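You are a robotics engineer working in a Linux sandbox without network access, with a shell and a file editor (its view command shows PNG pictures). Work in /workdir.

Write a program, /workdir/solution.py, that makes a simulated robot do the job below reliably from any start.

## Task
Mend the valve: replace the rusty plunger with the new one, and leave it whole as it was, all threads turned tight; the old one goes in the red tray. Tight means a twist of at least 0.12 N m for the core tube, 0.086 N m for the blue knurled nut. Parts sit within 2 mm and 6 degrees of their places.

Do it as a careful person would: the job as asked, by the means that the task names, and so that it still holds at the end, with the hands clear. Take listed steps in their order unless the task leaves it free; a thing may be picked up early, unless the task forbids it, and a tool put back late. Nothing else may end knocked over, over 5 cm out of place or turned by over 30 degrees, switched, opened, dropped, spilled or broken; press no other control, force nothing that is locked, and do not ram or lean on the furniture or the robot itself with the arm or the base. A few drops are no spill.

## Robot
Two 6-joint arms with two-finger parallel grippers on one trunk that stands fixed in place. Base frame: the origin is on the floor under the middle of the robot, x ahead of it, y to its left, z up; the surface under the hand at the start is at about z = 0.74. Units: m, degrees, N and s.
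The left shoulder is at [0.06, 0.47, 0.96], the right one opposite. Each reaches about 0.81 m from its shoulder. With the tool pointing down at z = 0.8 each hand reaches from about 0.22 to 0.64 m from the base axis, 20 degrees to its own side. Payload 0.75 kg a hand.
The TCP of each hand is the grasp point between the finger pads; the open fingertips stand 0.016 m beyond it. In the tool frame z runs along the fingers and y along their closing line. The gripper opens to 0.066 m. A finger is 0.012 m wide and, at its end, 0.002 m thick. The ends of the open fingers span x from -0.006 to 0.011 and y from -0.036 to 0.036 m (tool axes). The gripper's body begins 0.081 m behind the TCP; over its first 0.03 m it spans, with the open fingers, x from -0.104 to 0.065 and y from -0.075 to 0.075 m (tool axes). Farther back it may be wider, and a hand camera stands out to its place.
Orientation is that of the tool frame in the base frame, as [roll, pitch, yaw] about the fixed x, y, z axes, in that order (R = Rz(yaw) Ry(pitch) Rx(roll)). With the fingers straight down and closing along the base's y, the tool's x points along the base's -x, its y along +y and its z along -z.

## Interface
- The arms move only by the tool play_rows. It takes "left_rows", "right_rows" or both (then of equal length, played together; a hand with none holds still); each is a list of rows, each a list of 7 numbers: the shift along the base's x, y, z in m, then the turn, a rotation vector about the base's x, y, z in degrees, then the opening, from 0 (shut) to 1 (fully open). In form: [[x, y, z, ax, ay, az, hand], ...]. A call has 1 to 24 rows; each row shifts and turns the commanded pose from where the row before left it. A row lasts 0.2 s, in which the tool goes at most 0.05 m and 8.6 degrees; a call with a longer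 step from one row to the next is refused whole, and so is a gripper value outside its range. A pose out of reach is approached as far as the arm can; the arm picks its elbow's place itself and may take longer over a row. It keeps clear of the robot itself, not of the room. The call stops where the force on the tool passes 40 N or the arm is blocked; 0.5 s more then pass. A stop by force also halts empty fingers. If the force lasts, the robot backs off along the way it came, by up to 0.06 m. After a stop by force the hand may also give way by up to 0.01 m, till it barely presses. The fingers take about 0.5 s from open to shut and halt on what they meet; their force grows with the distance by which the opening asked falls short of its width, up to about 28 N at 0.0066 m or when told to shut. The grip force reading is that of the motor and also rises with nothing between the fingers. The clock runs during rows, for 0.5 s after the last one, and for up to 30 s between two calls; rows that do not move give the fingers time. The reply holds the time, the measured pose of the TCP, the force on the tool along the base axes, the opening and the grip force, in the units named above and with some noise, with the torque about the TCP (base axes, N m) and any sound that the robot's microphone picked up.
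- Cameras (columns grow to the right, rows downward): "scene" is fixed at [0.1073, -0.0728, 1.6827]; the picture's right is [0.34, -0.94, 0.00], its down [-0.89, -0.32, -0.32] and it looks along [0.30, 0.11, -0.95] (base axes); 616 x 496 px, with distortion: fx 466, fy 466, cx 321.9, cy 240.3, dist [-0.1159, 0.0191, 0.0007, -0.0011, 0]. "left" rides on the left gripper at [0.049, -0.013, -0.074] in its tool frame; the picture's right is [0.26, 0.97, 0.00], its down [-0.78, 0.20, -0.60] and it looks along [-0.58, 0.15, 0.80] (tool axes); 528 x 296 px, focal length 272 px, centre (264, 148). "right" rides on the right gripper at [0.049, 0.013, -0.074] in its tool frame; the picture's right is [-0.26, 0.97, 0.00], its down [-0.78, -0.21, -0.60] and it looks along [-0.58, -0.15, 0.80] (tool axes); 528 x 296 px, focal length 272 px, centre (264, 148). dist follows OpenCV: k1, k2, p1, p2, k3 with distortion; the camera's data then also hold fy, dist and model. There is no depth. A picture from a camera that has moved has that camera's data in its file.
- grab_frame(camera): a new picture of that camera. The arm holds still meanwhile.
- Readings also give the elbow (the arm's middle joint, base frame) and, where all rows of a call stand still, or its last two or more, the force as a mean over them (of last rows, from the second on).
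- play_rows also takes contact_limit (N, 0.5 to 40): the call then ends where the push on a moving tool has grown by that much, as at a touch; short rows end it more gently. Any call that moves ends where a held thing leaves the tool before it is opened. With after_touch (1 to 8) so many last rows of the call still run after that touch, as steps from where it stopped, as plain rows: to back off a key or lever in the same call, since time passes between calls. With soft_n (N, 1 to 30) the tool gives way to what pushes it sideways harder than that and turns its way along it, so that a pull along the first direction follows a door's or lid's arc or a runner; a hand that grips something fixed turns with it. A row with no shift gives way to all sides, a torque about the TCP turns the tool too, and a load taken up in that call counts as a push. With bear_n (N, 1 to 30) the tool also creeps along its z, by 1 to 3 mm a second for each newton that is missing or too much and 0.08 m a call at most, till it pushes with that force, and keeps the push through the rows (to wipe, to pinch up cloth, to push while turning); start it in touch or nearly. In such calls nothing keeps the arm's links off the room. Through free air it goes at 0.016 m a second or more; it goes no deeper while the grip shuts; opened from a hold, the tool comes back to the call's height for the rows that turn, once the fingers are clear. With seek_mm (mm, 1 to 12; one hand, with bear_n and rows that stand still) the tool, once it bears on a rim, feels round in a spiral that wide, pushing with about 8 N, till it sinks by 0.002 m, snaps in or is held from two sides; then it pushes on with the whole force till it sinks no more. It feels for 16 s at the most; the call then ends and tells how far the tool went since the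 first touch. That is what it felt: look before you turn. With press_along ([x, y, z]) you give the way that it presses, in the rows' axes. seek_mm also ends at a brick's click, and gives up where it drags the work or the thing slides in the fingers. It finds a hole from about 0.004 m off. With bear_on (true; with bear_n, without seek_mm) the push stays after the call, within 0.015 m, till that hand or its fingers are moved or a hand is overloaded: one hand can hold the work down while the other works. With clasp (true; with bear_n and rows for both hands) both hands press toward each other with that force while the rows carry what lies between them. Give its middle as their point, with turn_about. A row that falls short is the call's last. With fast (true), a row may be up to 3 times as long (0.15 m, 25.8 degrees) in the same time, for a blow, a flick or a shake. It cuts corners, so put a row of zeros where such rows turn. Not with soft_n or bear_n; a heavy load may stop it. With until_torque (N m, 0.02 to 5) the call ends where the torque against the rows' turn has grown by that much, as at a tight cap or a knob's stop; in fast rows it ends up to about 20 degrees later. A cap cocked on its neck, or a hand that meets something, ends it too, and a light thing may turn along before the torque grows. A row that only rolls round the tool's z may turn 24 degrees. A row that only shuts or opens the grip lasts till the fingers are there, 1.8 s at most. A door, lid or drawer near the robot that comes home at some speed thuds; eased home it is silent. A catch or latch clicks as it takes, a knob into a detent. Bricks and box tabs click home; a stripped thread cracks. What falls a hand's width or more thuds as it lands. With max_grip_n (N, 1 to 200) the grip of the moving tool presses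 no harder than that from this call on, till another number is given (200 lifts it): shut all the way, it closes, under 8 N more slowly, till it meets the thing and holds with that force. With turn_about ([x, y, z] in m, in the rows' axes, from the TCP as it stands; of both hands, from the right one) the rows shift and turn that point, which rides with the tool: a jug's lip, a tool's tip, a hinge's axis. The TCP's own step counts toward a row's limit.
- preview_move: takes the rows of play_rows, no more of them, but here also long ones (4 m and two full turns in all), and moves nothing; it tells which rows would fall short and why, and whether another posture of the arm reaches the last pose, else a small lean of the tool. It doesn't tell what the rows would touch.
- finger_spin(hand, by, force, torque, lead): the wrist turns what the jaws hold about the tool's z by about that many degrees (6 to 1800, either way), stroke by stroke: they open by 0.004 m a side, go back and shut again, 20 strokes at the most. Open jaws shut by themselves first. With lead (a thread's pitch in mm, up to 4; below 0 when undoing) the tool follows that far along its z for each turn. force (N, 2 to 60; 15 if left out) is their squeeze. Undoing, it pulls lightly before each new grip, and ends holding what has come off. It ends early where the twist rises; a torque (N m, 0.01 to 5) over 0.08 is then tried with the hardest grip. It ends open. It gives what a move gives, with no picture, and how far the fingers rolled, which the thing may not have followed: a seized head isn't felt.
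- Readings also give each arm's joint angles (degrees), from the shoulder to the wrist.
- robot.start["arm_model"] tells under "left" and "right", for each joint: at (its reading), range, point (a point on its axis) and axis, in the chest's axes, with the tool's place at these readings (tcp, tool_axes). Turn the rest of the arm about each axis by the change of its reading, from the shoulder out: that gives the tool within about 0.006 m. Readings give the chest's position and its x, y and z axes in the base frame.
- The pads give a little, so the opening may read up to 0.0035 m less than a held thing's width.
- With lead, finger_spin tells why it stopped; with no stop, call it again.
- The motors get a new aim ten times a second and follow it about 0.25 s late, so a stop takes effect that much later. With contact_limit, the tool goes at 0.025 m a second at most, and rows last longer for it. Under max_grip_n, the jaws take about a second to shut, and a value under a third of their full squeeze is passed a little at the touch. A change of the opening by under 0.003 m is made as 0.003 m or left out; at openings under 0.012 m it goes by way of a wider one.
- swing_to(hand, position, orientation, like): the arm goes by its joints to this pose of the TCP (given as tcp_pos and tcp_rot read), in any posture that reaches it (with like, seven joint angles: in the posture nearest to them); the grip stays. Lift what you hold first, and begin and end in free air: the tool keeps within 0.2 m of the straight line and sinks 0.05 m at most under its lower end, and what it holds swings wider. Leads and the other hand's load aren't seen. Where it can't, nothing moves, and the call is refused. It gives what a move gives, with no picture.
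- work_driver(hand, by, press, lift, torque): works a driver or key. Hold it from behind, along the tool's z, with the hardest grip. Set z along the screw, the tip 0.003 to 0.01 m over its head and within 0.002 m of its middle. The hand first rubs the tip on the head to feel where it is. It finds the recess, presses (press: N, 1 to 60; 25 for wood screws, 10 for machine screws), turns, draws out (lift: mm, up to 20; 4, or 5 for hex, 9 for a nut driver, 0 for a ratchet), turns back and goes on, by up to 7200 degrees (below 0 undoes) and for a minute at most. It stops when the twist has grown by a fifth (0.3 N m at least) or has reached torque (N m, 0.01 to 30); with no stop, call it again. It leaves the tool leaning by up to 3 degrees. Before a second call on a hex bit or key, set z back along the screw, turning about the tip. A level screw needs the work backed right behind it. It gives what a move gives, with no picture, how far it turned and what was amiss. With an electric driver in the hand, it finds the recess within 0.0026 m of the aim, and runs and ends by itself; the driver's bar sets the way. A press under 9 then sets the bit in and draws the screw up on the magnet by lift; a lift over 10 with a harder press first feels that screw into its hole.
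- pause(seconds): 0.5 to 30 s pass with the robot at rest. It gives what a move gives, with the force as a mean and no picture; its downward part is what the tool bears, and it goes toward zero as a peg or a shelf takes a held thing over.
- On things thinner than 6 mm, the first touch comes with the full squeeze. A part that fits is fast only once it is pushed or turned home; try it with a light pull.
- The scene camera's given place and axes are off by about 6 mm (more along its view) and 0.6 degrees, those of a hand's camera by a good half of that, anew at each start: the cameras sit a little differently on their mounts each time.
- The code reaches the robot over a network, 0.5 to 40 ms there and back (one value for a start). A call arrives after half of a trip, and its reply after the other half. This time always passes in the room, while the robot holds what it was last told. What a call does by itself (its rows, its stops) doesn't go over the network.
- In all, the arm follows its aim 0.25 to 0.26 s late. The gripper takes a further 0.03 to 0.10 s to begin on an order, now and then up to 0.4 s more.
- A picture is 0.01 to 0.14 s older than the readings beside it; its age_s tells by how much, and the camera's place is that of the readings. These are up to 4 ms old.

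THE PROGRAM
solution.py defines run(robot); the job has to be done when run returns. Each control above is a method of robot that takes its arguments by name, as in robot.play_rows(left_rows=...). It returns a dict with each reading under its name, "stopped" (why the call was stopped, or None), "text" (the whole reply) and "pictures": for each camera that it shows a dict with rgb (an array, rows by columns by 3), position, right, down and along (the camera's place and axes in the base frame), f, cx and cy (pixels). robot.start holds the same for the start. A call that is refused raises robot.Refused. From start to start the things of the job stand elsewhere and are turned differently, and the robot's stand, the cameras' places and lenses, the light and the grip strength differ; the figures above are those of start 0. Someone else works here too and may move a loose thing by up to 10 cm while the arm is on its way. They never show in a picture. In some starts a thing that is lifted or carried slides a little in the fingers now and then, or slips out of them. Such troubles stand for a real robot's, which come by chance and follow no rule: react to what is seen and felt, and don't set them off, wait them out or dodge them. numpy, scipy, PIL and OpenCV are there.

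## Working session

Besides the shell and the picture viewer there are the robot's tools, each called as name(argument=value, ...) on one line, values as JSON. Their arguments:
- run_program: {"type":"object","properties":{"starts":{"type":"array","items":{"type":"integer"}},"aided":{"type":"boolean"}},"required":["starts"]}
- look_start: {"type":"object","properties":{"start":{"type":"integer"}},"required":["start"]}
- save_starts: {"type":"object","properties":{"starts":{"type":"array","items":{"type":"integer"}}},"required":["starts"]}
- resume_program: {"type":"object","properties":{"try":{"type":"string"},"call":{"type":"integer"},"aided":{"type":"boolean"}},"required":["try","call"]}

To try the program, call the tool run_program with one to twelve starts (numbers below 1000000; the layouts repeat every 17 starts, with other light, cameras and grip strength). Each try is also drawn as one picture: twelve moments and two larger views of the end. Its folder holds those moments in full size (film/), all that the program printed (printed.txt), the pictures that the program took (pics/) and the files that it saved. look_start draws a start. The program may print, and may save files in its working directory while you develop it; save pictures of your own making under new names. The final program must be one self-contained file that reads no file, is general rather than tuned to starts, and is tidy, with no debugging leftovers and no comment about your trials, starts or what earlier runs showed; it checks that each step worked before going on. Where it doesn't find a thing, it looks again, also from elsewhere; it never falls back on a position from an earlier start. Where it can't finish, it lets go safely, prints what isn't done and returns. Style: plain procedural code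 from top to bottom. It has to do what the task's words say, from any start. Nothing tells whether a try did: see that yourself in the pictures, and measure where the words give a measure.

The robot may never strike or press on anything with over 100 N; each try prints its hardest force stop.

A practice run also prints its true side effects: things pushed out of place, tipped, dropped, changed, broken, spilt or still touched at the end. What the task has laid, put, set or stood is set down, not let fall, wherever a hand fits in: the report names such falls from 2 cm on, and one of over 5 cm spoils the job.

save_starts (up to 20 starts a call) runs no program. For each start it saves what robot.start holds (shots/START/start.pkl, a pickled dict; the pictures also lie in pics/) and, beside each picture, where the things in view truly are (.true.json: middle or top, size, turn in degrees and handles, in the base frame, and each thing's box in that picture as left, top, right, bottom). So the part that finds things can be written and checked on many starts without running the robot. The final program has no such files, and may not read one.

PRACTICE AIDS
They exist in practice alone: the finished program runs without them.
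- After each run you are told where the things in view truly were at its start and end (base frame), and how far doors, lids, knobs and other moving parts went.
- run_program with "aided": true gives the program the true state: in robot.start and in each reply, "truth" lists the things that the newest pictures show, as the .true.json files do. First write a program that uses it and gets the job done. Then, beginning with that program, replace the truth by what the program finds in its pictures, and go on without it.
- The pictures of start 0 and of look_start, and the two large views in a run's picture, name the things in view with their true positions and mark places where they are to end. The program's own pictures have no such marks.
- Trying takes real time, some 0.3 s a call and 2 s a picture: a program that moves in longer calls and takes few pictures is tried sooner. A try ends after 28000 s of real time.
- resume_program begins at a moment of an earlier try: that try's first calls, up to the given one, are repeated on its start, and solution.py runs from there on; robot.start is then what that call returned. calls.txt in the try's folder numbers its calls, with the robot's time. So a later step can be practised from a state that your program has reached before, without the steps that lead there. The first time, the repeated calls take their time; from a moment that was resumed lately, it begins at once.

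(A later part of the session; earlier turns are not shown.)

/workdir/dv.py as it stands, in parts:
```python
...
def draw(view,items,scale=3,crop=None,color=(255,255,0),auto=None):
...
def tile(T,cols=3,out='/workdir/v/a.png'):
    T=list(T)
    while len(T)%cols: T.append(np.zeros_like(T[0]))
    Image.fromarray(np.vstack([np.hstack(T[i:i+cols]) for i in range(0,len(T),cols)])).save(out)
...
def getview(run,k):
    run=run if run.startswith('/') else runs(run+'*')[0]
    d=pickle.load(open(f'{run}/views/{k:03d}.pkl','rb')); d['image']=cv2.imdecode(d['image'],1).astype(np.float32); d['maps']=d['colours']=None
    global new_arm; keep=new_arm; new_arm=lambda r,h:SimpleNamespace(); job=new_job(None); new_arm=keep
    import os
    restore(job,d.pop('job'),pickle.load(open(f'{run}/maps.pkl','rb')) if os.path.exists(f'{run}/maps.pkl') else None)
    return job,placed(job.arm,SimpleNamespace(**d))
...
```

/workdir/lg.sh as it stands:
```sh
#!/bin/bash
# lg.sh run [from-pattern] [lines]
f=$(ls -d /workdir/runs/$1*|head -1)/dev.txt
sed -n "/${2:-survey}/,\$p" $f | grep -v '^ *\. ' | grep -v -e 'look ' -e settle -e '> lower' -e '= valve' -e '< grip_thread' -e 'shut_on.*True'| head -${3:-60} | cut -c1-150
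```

View /workdir/runs/035_start9/film.png

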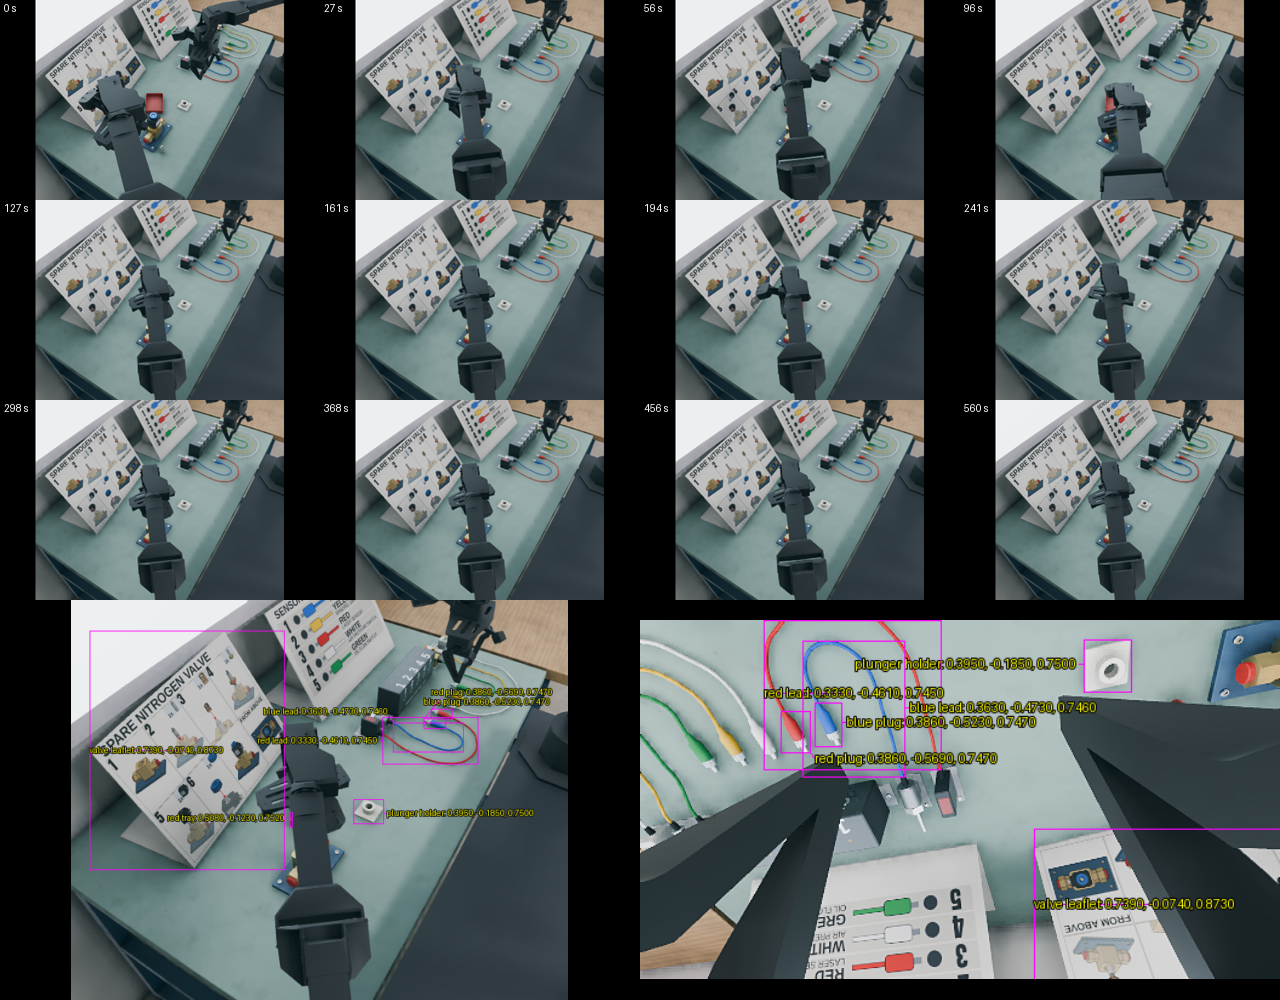

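```bash
cd /workdir; ./lg.sh 035_start12 '> rebuild' 70; echo; ./lg.sh 035_start16 '> rebuild' 130
```

```text
> rebuild  call 430
  > refit new plunger call 430
    > fetch new plunger 0 call 430
      > shift new plunger call 430
        = best_hold new plunger -> (2.84, <[-18.9   0.   31.4] z[ 77   0 -64] y0>)
        > take new plunger <[-18.9   0.   31.4] z[ 77   0 -64] y0> call 430
          > grasp new plunger <[-18.9   0.   31.4] z[ 77   0 -64] y0> call 430
            = convincing fit 0.00 m0.00 n0 <[381.3 283.1 747. ] z[-100   -2    0] y3> -> False
          ! grasp the new plunger is not where it was
        ! take the new plunger is not where it was
      ! shift the new plunger is not where it was
    ! fetch the new plunger is not where it was
  ! refit the new plunger is not where it was
! rebuild the new plunger is not where it was
##### Setback: the new plunger is not where it was call 436
> free_hand  call 436
> rebuild  call 437
  > refit new plunger call 437
    > hunt new plunger call 437
      > recognise new plunger call 450
        = leads new plunger -> fit 0.47 m0.33 n126 <[383.9 291.4 747.2] z[-100    0    0] y44> | fit 0.02 m-0.00 n101 <[357.3 326.9 740.4] z[  0   0 1
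        = leads new plunger -> fit 0.50 m0.38 n105 <[385.  292.  746.6] z[-100   -3    0] y-151> | fit 0.25 m0.10 n36 <[522.4 262.9 747.2] z[ 82 -57  
        = convincing fit 0.50 m0.38 n105 <[385.  292.  746.6] z[-100   -3    0] y-151> -> True
      < recognise True
    > fetch new plunger 0 call 456
      > shift new plunger call 456
        = best_hold new plunger -> (3.722, <[26.1  0.  31.4] z[-77   0 -64] y180>)
        > take new plunger <[26.1  0.  31.4] z[-77   0 -64] y180> call 456
          > grasp new plunger <[26.1  0.  31.4] z[-77   0 -64] y180> call 456
            = convincing fit 0.45 m0.29 n60 <[385.5 293.3 746.3] z[-100   -4    0] y-18> -> True
            = convincing fit 0.42 m0.18 n95 <[385.5 292.6 745.4] z[-100   -5    0] y0> -> True
            < lower 8.806e-06
          < grasp <[23.6 -2.3 31.9] z[-77   0 -64] y180>
        > park  call 469
          = hold new plunger True <[25.4  0.1 31.5] z[-76   0 -65] y180> chg [ 1.8  0.1 -0.5 -0.  -0.6  0. ]
          = is_clear  -> False
        ! park there is no room to put the new plunger down
      ! shift there is no room to put the new plunger down
    ! fetch there is no room to put the new plunger down
  ! refit there is no room to put the new plunger down
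! rebuild there is no room to put the new plunger down
##### Setback: there is no room to put the new plunger down call 475
> free_hand  call 475
  > park  call 477
    = hold new plunger True <[25.9  0.3 32.6] z[-78   0 -63] y-180> chg [ 0.5  0.2  1.2  0.1  1.6 -0. ]
    = is_clear  -> False
    = hold new plunger True <[25.8  0.3 32.8] z[-78   0 -62] y-180> chg [-0.2  0.   0.1  0.1  0.7 -0. ]
    = is_clear  -> False
    = hold new plunger True <[25.8  0.1 31.1] z[-77   0 -64] y-180> chg [ 0.1 -0.2 -1.7  0.  -1.2 -0. ]
    = is_clear  -> False
    = hold new plunger True <[25.8  0.4 32.9] z[-78   0 -62] y-180> chg [-0.   0.3  1.8  0.   1.2 -0. ]
    = is_clear  -> False
    = hold new plunger True <[25.8  0.2 32.8] z[-79   0 -61] y-180> chg [-0.  -0.2 -0.1  0.1  0.7 -0. ]
    = is_clear  -> False
  ! park there is no room to put the new plunger down
! free_hand there is no room to put the new plunger down
##### Setback: there is no room to put the new plunger down call 501
> free_hand  call 501
  > park  call 503
    = hold new plunger True <[25.8  0.3 32.8] z[-79   0 -61] y-180> chg [ 0.   0.1 -0.   0.1  0.  -0. ]
    = is_clear  -> False
    = hold new plunger True <[26.1  0.3 32.3] z[-79   1 -61] y-180> chg [ 0.3  0.  -0.5  0.   0.1 -0. ]
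    = is_clear  -> False
    = hold new plunger True <[25.  -0.  32.8] z[-72   0 -70] y-180> chg [-1.1 -0.3  0.5 -0.1 -6.5  0. ]
    = is_clear  -> False
    = hold new plunger True <[25.3  0.1 32.4] z[-74   0 -67] y-180> chg [ 0.3  0.1 -0.5 -0.1  1.7  0. ]
    = is_clear  -> False
    = hold new plunger True <[25.4  0.1 32.2] z[-75   0 -66] y-180> chg [ 0.1 -0.  -0.1 -0.   0.9  0. ]
    = is_clear  -> False
  ! park there is no room to put the new plunger down

> rebuild  call 406
  > refit new plunger call 406
    > fetch new plunger 0 call 406
      > shift new plunger call 406
        = best_hold new plunger -> (16.97, <[24.3  0.  33.2] z[-71   0 -71] y180>)
        = best_hold new plunger -> (2.77, <[-26.4   0.   12.5] z[100   0   0] y117>)
        > take new plunger <[-26.4   0.   12.5] z[100   0   0] y117> call 406
          > grasp new plunger <[-26.4   0.   12.5] z[100   0   0] y117> call 406
            = convincing fit 0.57 m0.32 n46 <[411.2 230.8 747.1] z[-71 -70   0] y-131> -> True
            = convincing fit 0.60 m0.42 n46 <[410.9 230.4 747.3] z[-71 -70   0] y-130> -> True
            < lower 0.0003037
          < grasp <[-26.2  -0.3  12.7] z[100   0   0] y117>
        > park  call 422
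          = hold new plunger True <[-26.3  -0.3   9.4] z[100   0   1] y-180> chg [-0.  -0.3 -3.3  0.  -0.7 -0. ]
          = is_clear  -> True
          > put_down <[307.3 264.9 747.4] z[-100    0    0] y34> call 426
            < lower 0.009525
            = convincing fit 0.44 m0.27 n88 <[308.9 264.6 747.1] z[-100    1    1] y-144> -> True
      > shift new plunger call 447
        = best_hold new plunger -> (13.6, <[26.1  0.  31.4] z[-77   0 -64] y180>)
        = best_hold new plunger -> (1.22, <[-26.4   0.   12.5] z[100   0   0] y117>)
        > take new plunger <[-26.4   0.   12.5] z[100   0   0] y117> call 447
          > grasp new plunger <[-26.4   0.   12.5] z[100   0   0] y117> call 447
            = convincing fit 0.43 m0.26 n59 <[307.6 265.2 746.8] z[-100    2    1] y-145> -> True
            = convincing fit 0.42 m0.26 n90 <[309.  264.3 746.6] z[-100    2    1] y-152> -> True
            < lower 0.0004489
          < grasp <[-27.5   0.1  12.5] z[100   0   0] y117>
        > park  call 464
        ! park stopped in row 4 (left hand): the held thing left the tool; the commanded pose is now the measured one
      ! shift stopped in row 4 (left hand): the held thing left the tool; the commanded pose is now the measured one
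    ! fetch stopped in row 4 (left hand): the held thing left the tool; the commanded pose is now the measured one
  ! refit stopped in row 4 (left hand): the held thing left the tool; the commanded pose is now the measured one
! rebuild stopped in row 4 (left hand): the held thing left the tool; the commanded pose is now the measured one
##### Setback: stopped in row 4 (left hand): the held thing left the tool; the commanded pose is now the measured one call 465
> free_hand  call 465
> rebuild  call 469
  > refit new plunger call 469
    > hunt new plunger call 469
      > recognise new plunger call 483
        = leads new plunger -> fit 0.41 m0.24 n117 <[203.4 262.8 747.2] z[ 99 -10   0] y174> | fit 0.33 m0.10 n58 <[454.2 265.2 740.7] z[  0   0 100] 
        = leads new plunger -> fit 0.31 m0.15 n47 <[198.2 270.  747.4] z[100   1   0] y-174> | fit 0.19 m0.11 n59 <[423.1 273.1 747.5] z[-91 -42   0] 
        = convincing fit 0.31 m0.15 n47 <[198.2 270.  747.4] z[100   1   0] y-174> -> False
        = leads new plunger -> fit 0.25 m0.11 n73 <[476.1 353.7 747.2] z[ 76 -65   0] y146>
        = convincing fit 0.25 m0.11 n73 <[476.1 353.7 747.2] z[ 76 -65   0] y146> -> False
      < recognise False
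      > recognise new plunger call 511
        = leads new plunger -> fit 0.20 m0.03 n43 <[538.2  78.2 747.4] z[ 79 -61   0] y-25> | fit 0.16 m0.00 n38 <[493.7 -34.1 751.4] z[-60  80   0] y
      < recognise False
      > recognise new plunger call 524
        = leads new plunger -> fit 0.19 m0.09 n64 <[319.5  69.5 747.4] z[100  -1   0] y176> | fit 0.21 m0.06 n43 <[367.5  72.3 740.6] z[  0   0 100] y
        = leads new plunger -> fit 0.16 m0.13 n14 <[492.8 -28.7 740.7] z[  0   0 100] y0> | fit 0.16 m0.09 n24 <[543.6 -31.4 747.4] z[-100   -2    0] 
        = convincing fit 0.16 m0.13 n14 <[492.8 -28.7 740.7] z[  0   0 100] y0> -> False
      < recognise False
      > recognise new plunger call 544
        = leads new plunger -> fit 0.21 m0.13 n11 <[371.6 562.8 747.4] z[71 71  0] y42> | fit 0.06 m0.04 n6 <[246.  266.  740.6] z[  0   0 100] y1> | 
        = leads new plunger -> 
      < recognise False
      > recognise new plunger call 558
        = leads new plunger -> fit 0.31 m0.16 n122 <[250.3 265.6 747.2] z[-99  14   0] y-9> | fit 0.26 m0.04 n42 <[477.4 272.2 740.7] z[  0   0 100] y
        = leads new plunger -> fit 0.31 m0.23 n28 <[203.6   3.5 747.4] z[-70  72   0] y-49> | fit 0.32 m0.18 n45 <[242.6 262.2 747.6] z[-100    5    0
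        = convincing fit 0.31 m0.23 n28 <[203.6   3.5 747.4] z[-70  72   0] y-49> -> False
      < recognise False
      > recognise new plunger call 579
        = leads new plunger -> fit 0.14 m0.09 n58 <[493.2  14.  744.7] z[  0   0 100] y3> | fit 0.15 m0.04 n70 <[515.7  27.  747.4] z[73 68  0] y43> |
        = leads new plunger -> fit 0.28 m0.10 n79 <[451.8   2.5 751.5] z[68 73  0] y42> | fit 0.17 m-0.02 n36 <[ 606.7 -132.5  740.7] z[  0   0 100] y
        = convincing fit 0.28 m0.10 n79 <[451.8   2.5 751.5] z[68 73  0] y42> -> False
      < recognise False
      > recognise new plunger call 599
        = leads new plunger -> fit 0.39 m0.07 n39 <[354.   14.5 740.7] z[  0   0 100] y-1> | fit 0.12 m0.04 n11 <[737.6 -71.7 747.4] z[-49  87   0] y1
        = leads new plunger -> fit 0.08 m0.05 n6 <[230.9 261.2 740.7] z[  0   0 100] y-1> | fit 0.13 m0.01 n75 <[425.6  86.2 740.6] z[  0   0 100] y1>
        = convincing fit 0.08 m0.05 n6 <[230.9 261.2 740.7] z[  0   0 100] y-1> -> False
      < recognise False
    ! hunt the new plunger is nowhere to be seen
  ! refit the new plunger is nowhere to be seen
! rebuild the new plunger is nowhere to be seen
##### Setback: the new plunger is nowhere to be seen call 606
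> free_hand  call 606
> rebuild  call 607
  > refit new plunger call 607
    > hunt new plunger call 607
      > recognise new plunger call 620
        = leads new plunger -> fit 0.37 m0.22 n116 <[203.  262.  747.5] z[100  -7   0] y-6> | fit 0.38 m0.15 n58 <[454.3 265.2 740.8] z[  0   0 100] y
        = leads new plunger -> fit 0.38 m0.18 n36 <[243.  267.9 747.7] z[-99  11   0] y175> | fit 0.20 m0.14 n18 <[173.3  34.7 747.4] z[ 70 -71   0] y
        = convincing fit 0.38 m0.18 n36 <[243.  267.9 747.7] z[-99  11   0] y175> -> False
        = leads new plunger -> fit 0.30 m0.12 n69 <[477.  351.7 747.3] z[ 77 -63   0] y147> | fit 0.18 m-0.01 n72 <[479.4 359.7 740.7] z[  0   0 100] 
        = convincing fit 0.30 m0.12 n69 <[477.  351.7 747.3] z[ 77 -63   0] y147> -> False
      < recognise False
      > recognise new plunger call 648
        = leads new plunger -> fit 0.00 m-0.00 n0 <[669.7  45.  740.7] z[  0   0 100] y0> | fit 0.04 m-0.00 n105 <[333.  104.2 740.8] z[  0   0 100] y
      < recognise False
      > recognise new plunger call 661
        = leads new plunger -> fit 0.19 m0.08 n49 <[362.   71.  740.7] z[  0   0 100] y4> | fit 0.16 m0.04 n16 <[353.2 414.7 747.4] z[ 15 -99   0] y99
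        = leads new plunger -> fit 0.20 m0.14 n22 <[530.  -21.3 740.6] z[  0   0 100] y-0> | fit 0.19 m0.10 n25 <[580.1 -23.3 747.4] z[-100   -2    0]
        = convincing fit 0.20 m0.14 n22 <[530.  -21.3 740.6] z[  0   0 100] y-0> -> False
      < recognise False
      > recognise new plunger call 681
        = leads new plunger -> fit 0.20 m0.10 n20 <[366.9 558.5 747.3] z[75 66  0] y-141> | fit 0.09 m0.04 n13 <[215.  253.2 747.4] z[93 36  0] y-165>
        = leads new plunger -> 
      < recognise False
      > recognise new plunger call 695
        = leads new plunger -> fit 0.35 m0.17 n118 <[207.7 276.4 747.4] z[ 90 -44   0] y153> | fit 0.03 m-0.00 n85 <[252.1 289.5 740.7] z[  0   0 100]
        = leads new plunger -> fit 0.32 m0.16 n36 <[241.1 270.9 747.1] z[-100    3    0] y-4> | fit 0.21 m0.16 n17 <[173.5  34.  747.5] z[ 71 -70   0]
        = convincing fit 0.32 m0.16 n36 <[241.1 270.9 747.1] z[-100    3    0] y-4> -> False
      < recognise False
      > recognise new plunger call 715
        = leads new plunger -> fit 0.22 m0.07 n52 <[531.5  48.4 747.3] z[-75 -66   0] y36> | fit 0.12 m0.07 n53 <[491.7  19.5 744.5] z[  0   0 100] y3
        = leads new plunger -> fit 0.22 m0.17 n26 <[ 446.5 -110.8  740.6] z[  0   0 100] y-0> | fit 0.24 m0.13 n21 <[ 446.1 -122.8  747.4] z[ 14 -99  
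        = convincing fit 0.22 m0.17 n26 <[ 446.5 -110.8  740.6] z[  0   0 100] y-0> -> False
        = leads new plunger -> fit 0.32 m0.15 n77 <[452.6   1.8 751.5] z[65 76  0] y53> | fit 0.08 m-0.00 n14 <[ 682.7 -179.7  740.7] z[  0   0 100] y
        = convincing fit 0.32 m0.15 n77 <[452.6   1.8 751.5] z[65 76  0] y53> -> False
      < recognise False
      > recognise new plunger call 742
        = leads new plunger -> fit 0.13 m0.04 n11 <[736.6 -70.8 747.4] z[-49  87   0] y118> | fit 0.21 m0.01 n88 <[ 613.4 -174.9  747.4] z[-85 -53   0
      < recognise False
    ! hunt the new plunger is nowhere to be seen
  ! refit the new plunger is nowhere to be seen
! rebuild the new plunger is nowhere to be seen
##### Setback: the new plunger is nowhere to be seen call 742
> free_hand  call 742
> rebuild  call 743
  > refit new plunger call 743
    > hunt new plunger call 743
      > recognise new plunger call 756
        = leads new plunger -> fit 0.44 m0.27 n116 <[203.3 262.5 747.3] z[100  -9   0] y1> | fit 0.28 m0.09 n63 <[454.5 265.6 740.8] z[  0   0 100] y5
        = leads new plunger -> fit 0.40 m0.16 n39 <[243.5 269.9 746.9] z[-100    8    0] y0> | fit 0.19 m0.13 n18 <[172.4  36.2 747.4] z[ 68 -73   0] 
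        = convincing fit 0.40 m0.16 n39 <[243.5 269.9 746.9] z[-100    8    0] y0> -> True
      < recognise True
    > fetch new plunger 0 call 764
      > shift new plunger call 764
        = best_hold new plunger -> (18.18, <[27.8  0.  29.4] z[-82   0 -57] y180>)
```

```bash
cd /workdir; grep -n -e 'look' -e 'recognise' -e '= leads' -e '> grasp' runs/035_start16/dev.txt | sed -n '/call 406/,$p' | head -40 | cut -c1-120; grep -n -e 'look' -e 'recognise' -e '> grasp' runs/035_start12/dev.txt | sed -n '/call 430/,$p' | head -24
```

```text
555:    look 40 call 406
564:          > grasp new plunger <[-26.4   0.   12.5] z[100   0   0] y117> call 406
569:            look 41 call 411
572:            look 42 call 413
591:          look 43 call 426
617:            look 44 call 447
623:          > grasp new plunger <[-26.4   0.   12.5] z[100   0   0] y117> call 447
628:            look 45 call 452
631:            look 46 call 454
665:      look 47 call 473
668:      look 48 call 477
671:      look 49 call 480
674:      look 50 call 483
675:      > recognise new plunger call 483
676:        = leads new plunger -> fit 0.41 m0.24 n117 <[203.4 262.8 747.2] z[ 99 -10   0] y174> | fit 0.33 m0.10 n58 <[
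679:        look 51 call 487
682:        look 52 call 491
683:        = leads new plunger -> fit 0.31 m0.15 n47 <[198.2 270.  747.4] z[100   1   0] y-174> | fit 0.19 m0.11 n59 <[
687:        look 53 call 495
690:        look 54 call 498
691:        = leads new plunger -> fit 0.25 m0.11 n73 <[476.1 353.7 747.2] z[ 76 -65   0] y146>
693:      < recognise False
696:      look 55 call 502
699:      look 56 call 505
702:      look 57 call 508
705:      look 58 call 511
706:      > recognise new plunger call 511
707:        = leads new plunger -> fit 0.20 m0.03 n43 <[538.2  78.2 747.4] z[ 79 -61   0] y-25> | fit 0.16 m0.00 n38 <[4
708:      < recognise False
711:      look 59 call 515
714:      look 60 call 518
717:      look 61 call 521
720:      look 62 call 524
721:      > recognise new plunger call 524
722:        = leads new plunger -> fit 0.19 m0.09 n64 <[319.5  69.5 747.4] z[100  -1   0] y176> | fit 0.21 m0.06 n43 <[3
725:        look 63 call 528
728:        look 64 call 531
729:        = leads new plunger -> fit 0.16 m0.13 n14 <[492.8 -28.7 740.7] z[  0   0 100] y0> | fit 0.16 m0.09 n24 <[543
731:      < recognise False
734:      look 65 call 535
578:    look 40 call 430
586:          > grasp new plunger <[-18.9   0.   31.4] z[ 77   0 -64] y0> call 430
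591:            look 41 call 436
607:      look 42 call 442
610:      look 43 call 445
613:      look 44 call 448
615:      look 45 call 450
616:      > recognise new plunger call 450
620:        look 46 call 453
623:        look 47 call 456
626:      < recognise True
631:          > grasp new plunger <[26.1  0.  31.4] z[-77   0 -64] y180> call 456
635:            look 48 call 461
638:            look 49 call 463
654:          look 50 call 475
669:    look 51 call 483
674:    look 52 call 488
679:    look 53 call 493
684:    look 54 call 498
689:    look 55 call 501
701:    look 56 call 506
706:    look 57 call 511
711:    look 58 call 516
717:    look 59 call 520
```

```bash
cd /workdir; cat > t25.py <<'E'
from dv import *
T=[]
for run,ks in (('035_start16',[41,42,45,46,47,48,49,50,51,52]),('035_start12',[41,46,48,49,50])):
    for k in ks:
        job,v=getview(run,k); im=draw(v,[],1.0); cv2.putText(im,f'{run[-2:]}:{k}',(5,20),0,.6,(255,255,0),2); T.append(im)
tile(T,3)
E
python t25.py
```

```text
(no output)
```

View /workdir/v/a.png

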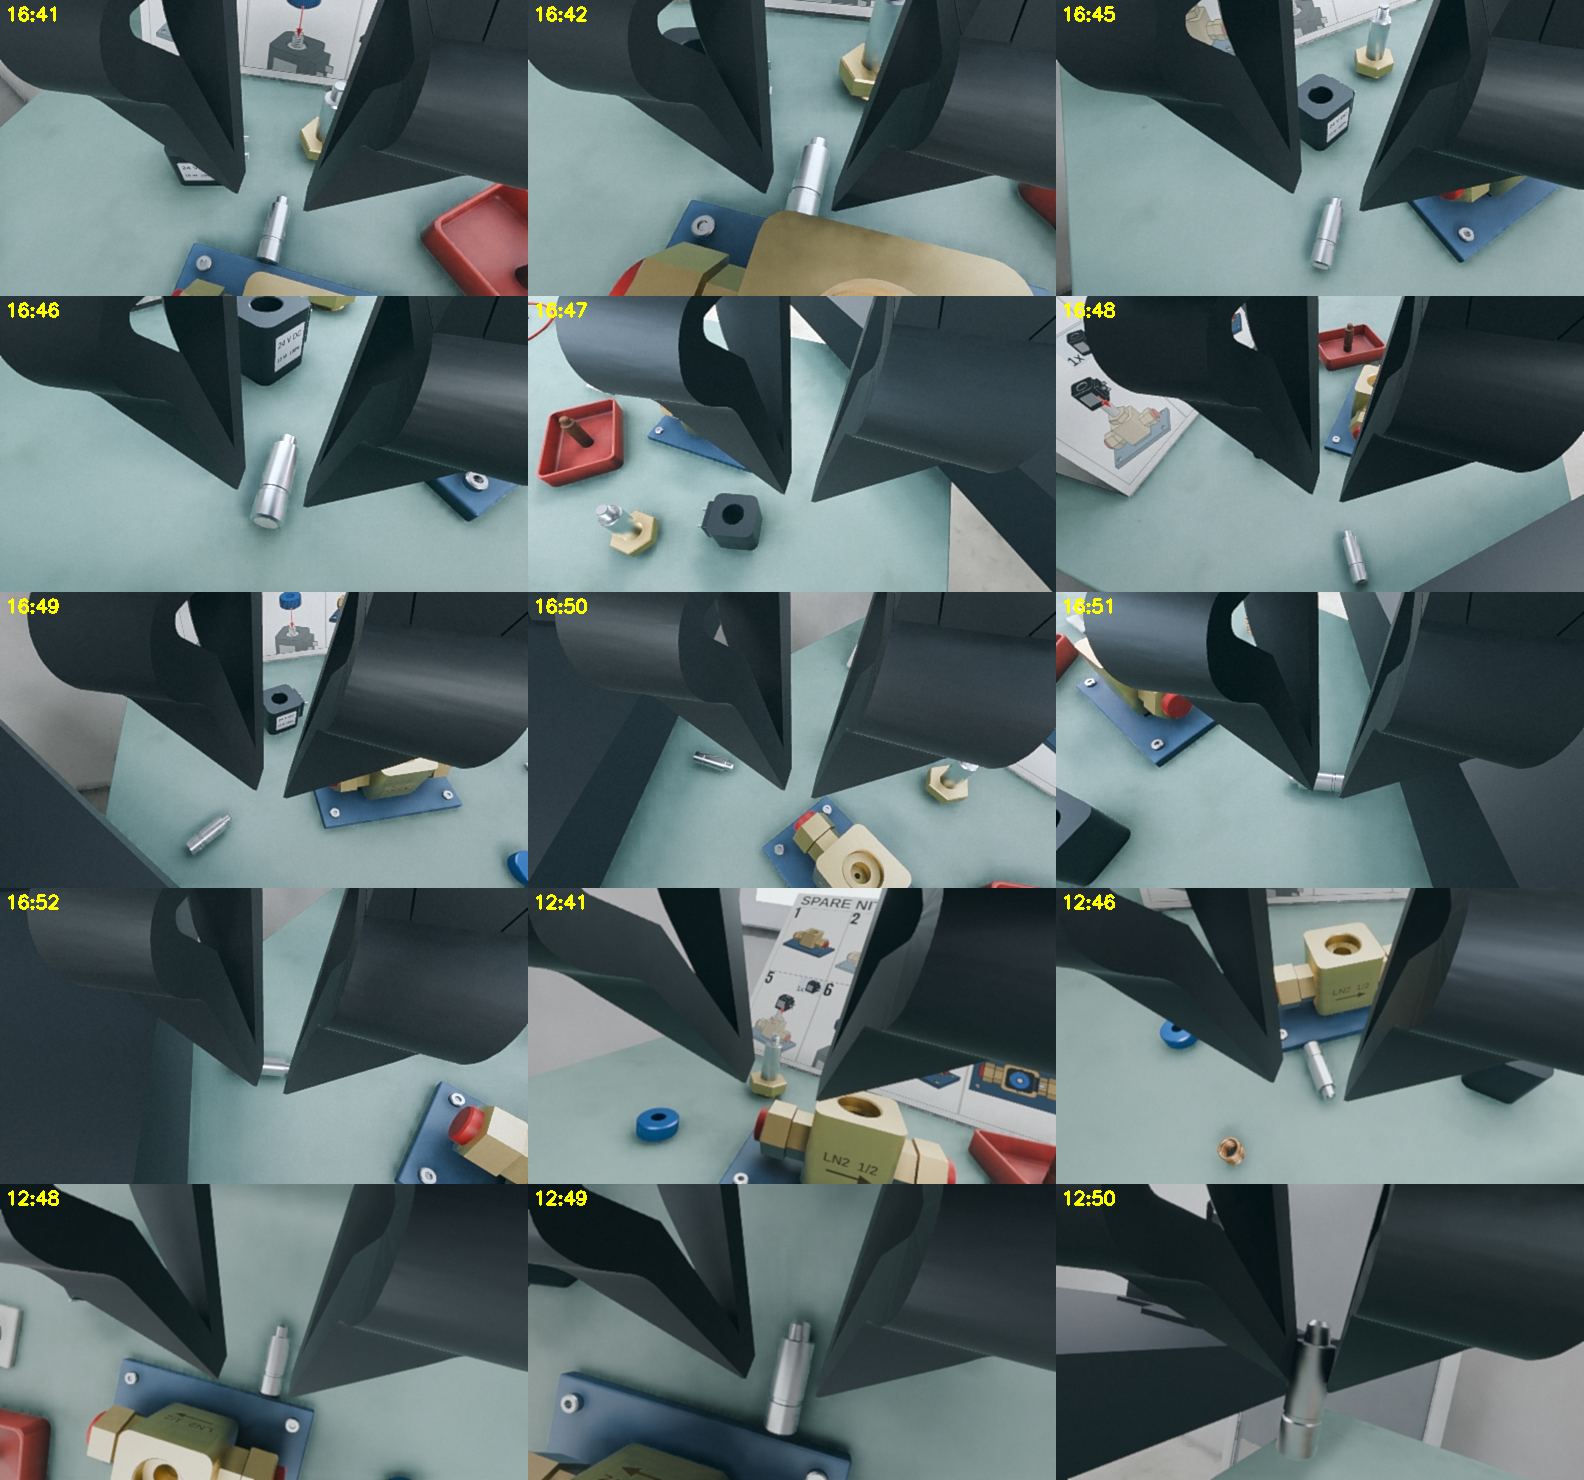

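```bash
cd /workdir; ./lg.sh 035_start14 '> discard' 400 | grep -v -e grip_thread -e stroke_in -e '= match' | head -150
```

```text
> discard  call 416
  > fetch rusty plunger call 416
    = best_hold rusty plunger 0 -> (2.238, <[18.   0.  37.4] z[-50   0 -87] y90>)
    > take rusty plunger <[18.   0.  37.4] z[-50   0 -87] y90> call 416
      > grasp rusty plunger <[18.   0.  37.4] z[-50   0 -87] y90> call 416
        < lower -0.0006924
      < grasp <[15.7  1.5 37.7] z[-50   0 -87] y90>
  = hold rusty plunger True <[15.6  0.9 36.1] z[-48   0 -88] y90> chg [-0.1  0.9 -1.7  0.2 -1.1 -0. ]
  = convincing fit 0.50 m0.47 n90 <[ 397.  -114.6  741.8] z[  0   0 100] y4> -> True
  > put_down <[ 397.  -114.6  745.8] z[  0   0 100] y30> call 437
    < lower 0.01181
    = convincing fit 0.53 m0.41 n73 <[ 400.2 -117.   747.7] z[  0   0 100] y15> -> True
> rebuild  call 471
  > refit new plunger call 471
    > fetch new plunger 0 call 471
      = best_hold new plunger 0 -> (6.24, <[ 3.6  0.  40. ] z[   0    0 -100] y-15>)
      > shift new plunger call 471
        = best_hold new plunger -> (1.97, <[-1.3  0.  40. ] z[ 17   0 -98] y-15>)
        > take new plunger <[-1.3  0.  40. ] z[ 17   0 -98] y-15> call 471
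          > grasp new plunger <[-1.3  0.  40. ] z[ 17   0 -98] y-15> call 471
            = convincing fit 0.47 m0.27 n69 <[472.2  32.2 742.9] z[  0   0 100] y-4> -> True
            = convincing fit 0.48 m0.28 n83 <[471.9  31.7 743.1] z[  0   0 100] y-2> -> True
            < lower 1.536e-05
          < grasp <[-0.1  0.6 40.3] z[ 17   0 -98] y-15>
        > park  call 488
          = hold new plunger True <[ 1.   0.9 38.4] z[ 19   0 -98] y-15> chg [ 1.1  0.9 -1.9  0.1 -0.9  0. ]
          = is_clear  -> True
          > put_down <[274.9  79.4 743. ] z[  0   0 100] y-165> call 493
            < lower 0.00888
            = convincing fit 0.54 m0.31 n84 <[276.9  78.  743.3] z[  0   2 100] y-164> -> True
      = best_hold new plunger 0 -> (0.3257, <[ 3.6  0.  40. ] z[   0    0 -100] y-15>)
      > take new plunger <[ 3.6  0.  40. ] z[   0    0 -100] y-15> call 510
        > grasp new plunger <[ 3.6  0.  40. ] z[   0    0 -100] y-15> call 510
          = convincing fit 0.53 m0.25 n69 <[277.3  78.  743.3] z[  0   2 100] y-165> -> True
          = convincing fit 0.50 m0.25 n83 <[277.2  77.6 743.1] z[  0   2 100] y-169> -> True
          < lower 0.0004804
        < grasp <[ 3.2 -0.7 40. ] z[   0    0 -100] y-15>
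    > insert  call 526
      = hold new plunger True <[ 4.7  1.  38.8] z[  -1    0 -100] y-15> chg [ 1.5  1.  -1.2  0.1  0.3  0. ]
      = hold new plunger True <[ 4.9  0.9 38.6] z[  -1    0 -100] y-15> chg [ 0.2 -0.1 -0.3  0.1  0.1  0. ]
      < lower 0.0003531
    > in_valve new plunger call 548
    < in_valve True
  > refit spring call 552
    > fetch spring 0 call 552
      = best_hold spring 0 -> (0.4521, <[ 3.6  0.  19. ] z[   0    0 -100] y-45>)
      > take spring <[ 3.6  0.  19. ] z[   0    0 -100] y-45> call 552
        > grasp spring <[ 3.6  0.  19. ] z[   0    0 -100] y-45> call 552
          = convincing fit 0.75 m0.44 n39 <[356.5 371.4 743.1] z[ -1   0 100] y141> -> True
          = convincing fit 0.58 m0.45 n65 <[356.2 370.9 742.8] z[ -1   1 100] y138> -> True
          < lower 0.0003959
        < grasp <[ 3.4  2.  19.3] z[   0    0 -100] y-45>
    > insert  call 566
      = hold spring True <[ 2.4  0.8 21.5] z[   2    0 -100] y-45> chg [-1.   0.8  2.2  0.1 -0.9 -0. ]
      = hold spring False <[ 2.4  0.8 21.5] z[   2    0 -100] y-45> chg [0. 0. 0. 0. 0. 0.]
    ! insert the spring has slid in the fingers
  ! refit the spring has slid in the fingers
! rebuild the spring has slid in the fingers
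##### Setback: the spring has slid in the fingers call 572
> free_hand  call 572
  > park  call 574
    = hold spring True <[ 2.6  0.7 21.1] z[   3    0 -100] y-45> chg [ 0.2 -0.1 -0.4  0.1 -0.7  0. ]
    = is_clear  -> True
    > put_down <[354.9 369.4 743. ] z[  0   0 100] y-135> call 577
      < lower 0.005412
      = convincing fit 0.72 m0.53 n65 <[356.7 370.6 743. ] z[  0   1 100] y-132> -> True
> rebuild  call 593
  > refit new plunger call 593
  > refit spring call 593
    > fetch spring 0 call 593
      = best_hold spring 0 -> (0.3686, <[ 3.6  0.  19. ] z[   0    0 -100] y-135>)
      > take spring <[ 3.6  0.  19. ] z[   0    0 -100] y-135> call 593
        > grasp spring <[ 3.6  0.  19. ] z[   0    0 -100] y-135> call 593
          = convincing fit 0.74 m0.45 n39 <[359.1 371.5 743. ] z[  0   1 100] y-133> -> True
          = convincing fit 0.60 m0.45 n62 <[358.3 371.5 742.8] z[  0   1 100] y-132> -> True
          < lower 0.0004864
        < grasp <[ 3.6  1.6 18.9] z[   0    0 -100] y-135>
    > insert  call 608
      = hold spring True <[ 3.3  0.6 19.2] z[   2    0 -100] y-135> chg [-0.3  0.6  0.3  0.1 -1.  -0. ]
      = hold spring True <[ 3.3  0.1 18.9] z[   4    0 -100] y-135> chg [ 0.  -0.5 -0.3  0.  -1.   0. ]
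      < lower 0.002619
      = hold spring True <[ 3.5 -0.  18.6] z[   4    0 -100] y-135> chg [ 0.1 -0.1 -0.4 -0.  -0.   0. ]
      < lower -0.001322
    > in_valve spring call 652
    < in_valve True
  > refit core tube call 656
    > fetch core tube 2.793 call 656
      = best_hold core tube 2.793 -> (0.02522, <[-0.  0. 44.] z[   0    0 -100] y90>)
      > take core tube <[-0.  0. 44.] z[   0    0 -100] y90> call 656
        > grasp core tube <[-0.  0. 44.] z[   0    0 -100] y90> call 656
          = convincing fit 0.58 m0.52 n144 <[442.  345.  741.1] z[ -1   0 100] y74> -> True
          = convincing fit 0.62 m0.55 n174 <[442.3 344.6 740.2] z[ -1  -1 100] y74> -> True
          < lower -5.355e-05
        < grasp <[-1.1  0.1 43.9] z[   0    0 -100] y90>
    > insert  call 675
      = hold core tube True <[ 0.1  1.  42.7] z[  -1    0 -100] y90> chg [ 1.1  1.  -1.2  0.1  0.8  0. ]
      = hold core tube True <[ 0.   1.  43.2] z[  -2    0 -100] y90> chg [-0.   0.   0.4  0.   0.3  0. ]
      < lower 0.005726
    > start_thread core tube call 699
      = comes_off  -> False
    > tighten core tube call 704
        < lower -0.0002886
    > in_valve core tube call 832
    < in_valve True
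  > refit coil call 837
    > fetch coil 0 call 837
      = best_hold coil 0 -> (0.3798, <[ 3.6  0.  30. ] z[   0    0 -100] y180>)
      > take coil <[ 3.6  0.  30. ] z[   0    0 -100] y180> call 837
        > grasp coil <[ 3.6  0.  30. ] z[   0    0 -100] y180> call 837
          = convincing fit 0.72 m0.65 n86 <[307.4 300.5 742.2] z[ -1   0 100] y-15> -> True
          = convincing fit 0.47 m0.41 n186 <[306.7 298.8 741.7] z[ -1   0 100] y-15> -> True
          < lower 0.0001681
        < grasp <[ 3.2 -0.6 30.1] z[   0    0 -100] y180>
    > insert  call 857
    ! insert stopped in row 6 (left hand): the held thing left the tool; the commanded pose is now the measured one
  ! refit stopped in row 6 (left hand): the held thing left the tool; the commanded pose is now the measured one
! rebuild stopped in row 6 (left hand): the held thing left the tool; the commanded pose is now the measured one
##### Setback: stopped in row 6 (left hand): the held thing left the tool; the commanded pose is now the measured one call 858
> free_hand  call 858
> rebuild  call 862
  > refit new plunger call 862
  > refit spring call 862
  > refit core tube call 862
  > refit coil call 862
    > hunt coil call 862
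      > recognise coil call 876
        = leads coil -> fit 0.41 m0.32 n148 <[306.8 300.  742.8] z[  0   0 100] y-6> | fit 0.26 m0.15 n63 <[270.4 121.8 743. ] z[  0   0 100] y-101> |
        = leads coil -> fit 0.62 m0.47 n122 <[306.  298.9 742. ] z[  0   0 100] y-12> | fit 0.40 m0.32 n33 <[306.  195.4 769. ] z[-55 -84   0] y-96> |
        = convincing fit 0.62 m0.47 n122 <[306.  298.9 742. ] z[  0   0 100] y-12> -> True
      < recognise True
    > fetch coil 0 call 883
      = best_hold coil 0 -> (0.3603, <[ 3.6  0.  30. ] z[   0    0 -100] y180>)
      > take coil <[ 3.6  0.  30. ] z[   0    0 -100] y180> call 883
        > grasp coil <[ 3.6  0.  30. ] z[   0    0 -100] y180> call 883
          = convincing fit 0.69 m0.63 n88 <[306.3 301.8 742.2] z[  0   0 100] y-14> -> True
          = convincing fit 0.46 m0.41 n181 <[305.7 300.1 741.7] z[  0   0 100] y-15> -> True
          < lower 0.00045
        < grasp <[ 1.4 -0.6 30.3] z[   0    0 -100] y180>
    > insert  call 898
      = hold coil True <[ 1.8  0.8 29.9] z[   0    0 -100] y180> chg [ 0.4  0.8 -0.4  0.1 -0.  -0. ]
      = hold coil True <[ 2.1  0.9 29.7] z[  -2    0 -100] y180> chg [ 0.3  0.1 -0.2  0.1  1.   0. ]
      < lower 0.006273
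      = hold coil True <[ 1.9  0.7 29.8] z[   0    1 -100] y180> chg [-0.2 -0.2  0.1  0.1 -0.9 -0. ]
      < lower 0.01712
      = hold coil True <[ 2.2  0.7 29.7] z[  -2    1 -100] y180> chg [ 0.3 -0.  -0.1  0.2  1.2  0. ]
      < lower 0.01574
      = hold coil True <[ 2.   0.6 29.9] z[  -1    1 -100] y180> chg [-0.2 -0.1  0.2  0.2 -0.8 -0. ]
      < lower 0.01843
      = hold coil True <[ 2.   0.6 29.9] z[  -1    1 -100] y180> chg [ 0.   0.   0.1  0.   0.  -0. ]
      < lower 0.03743
```

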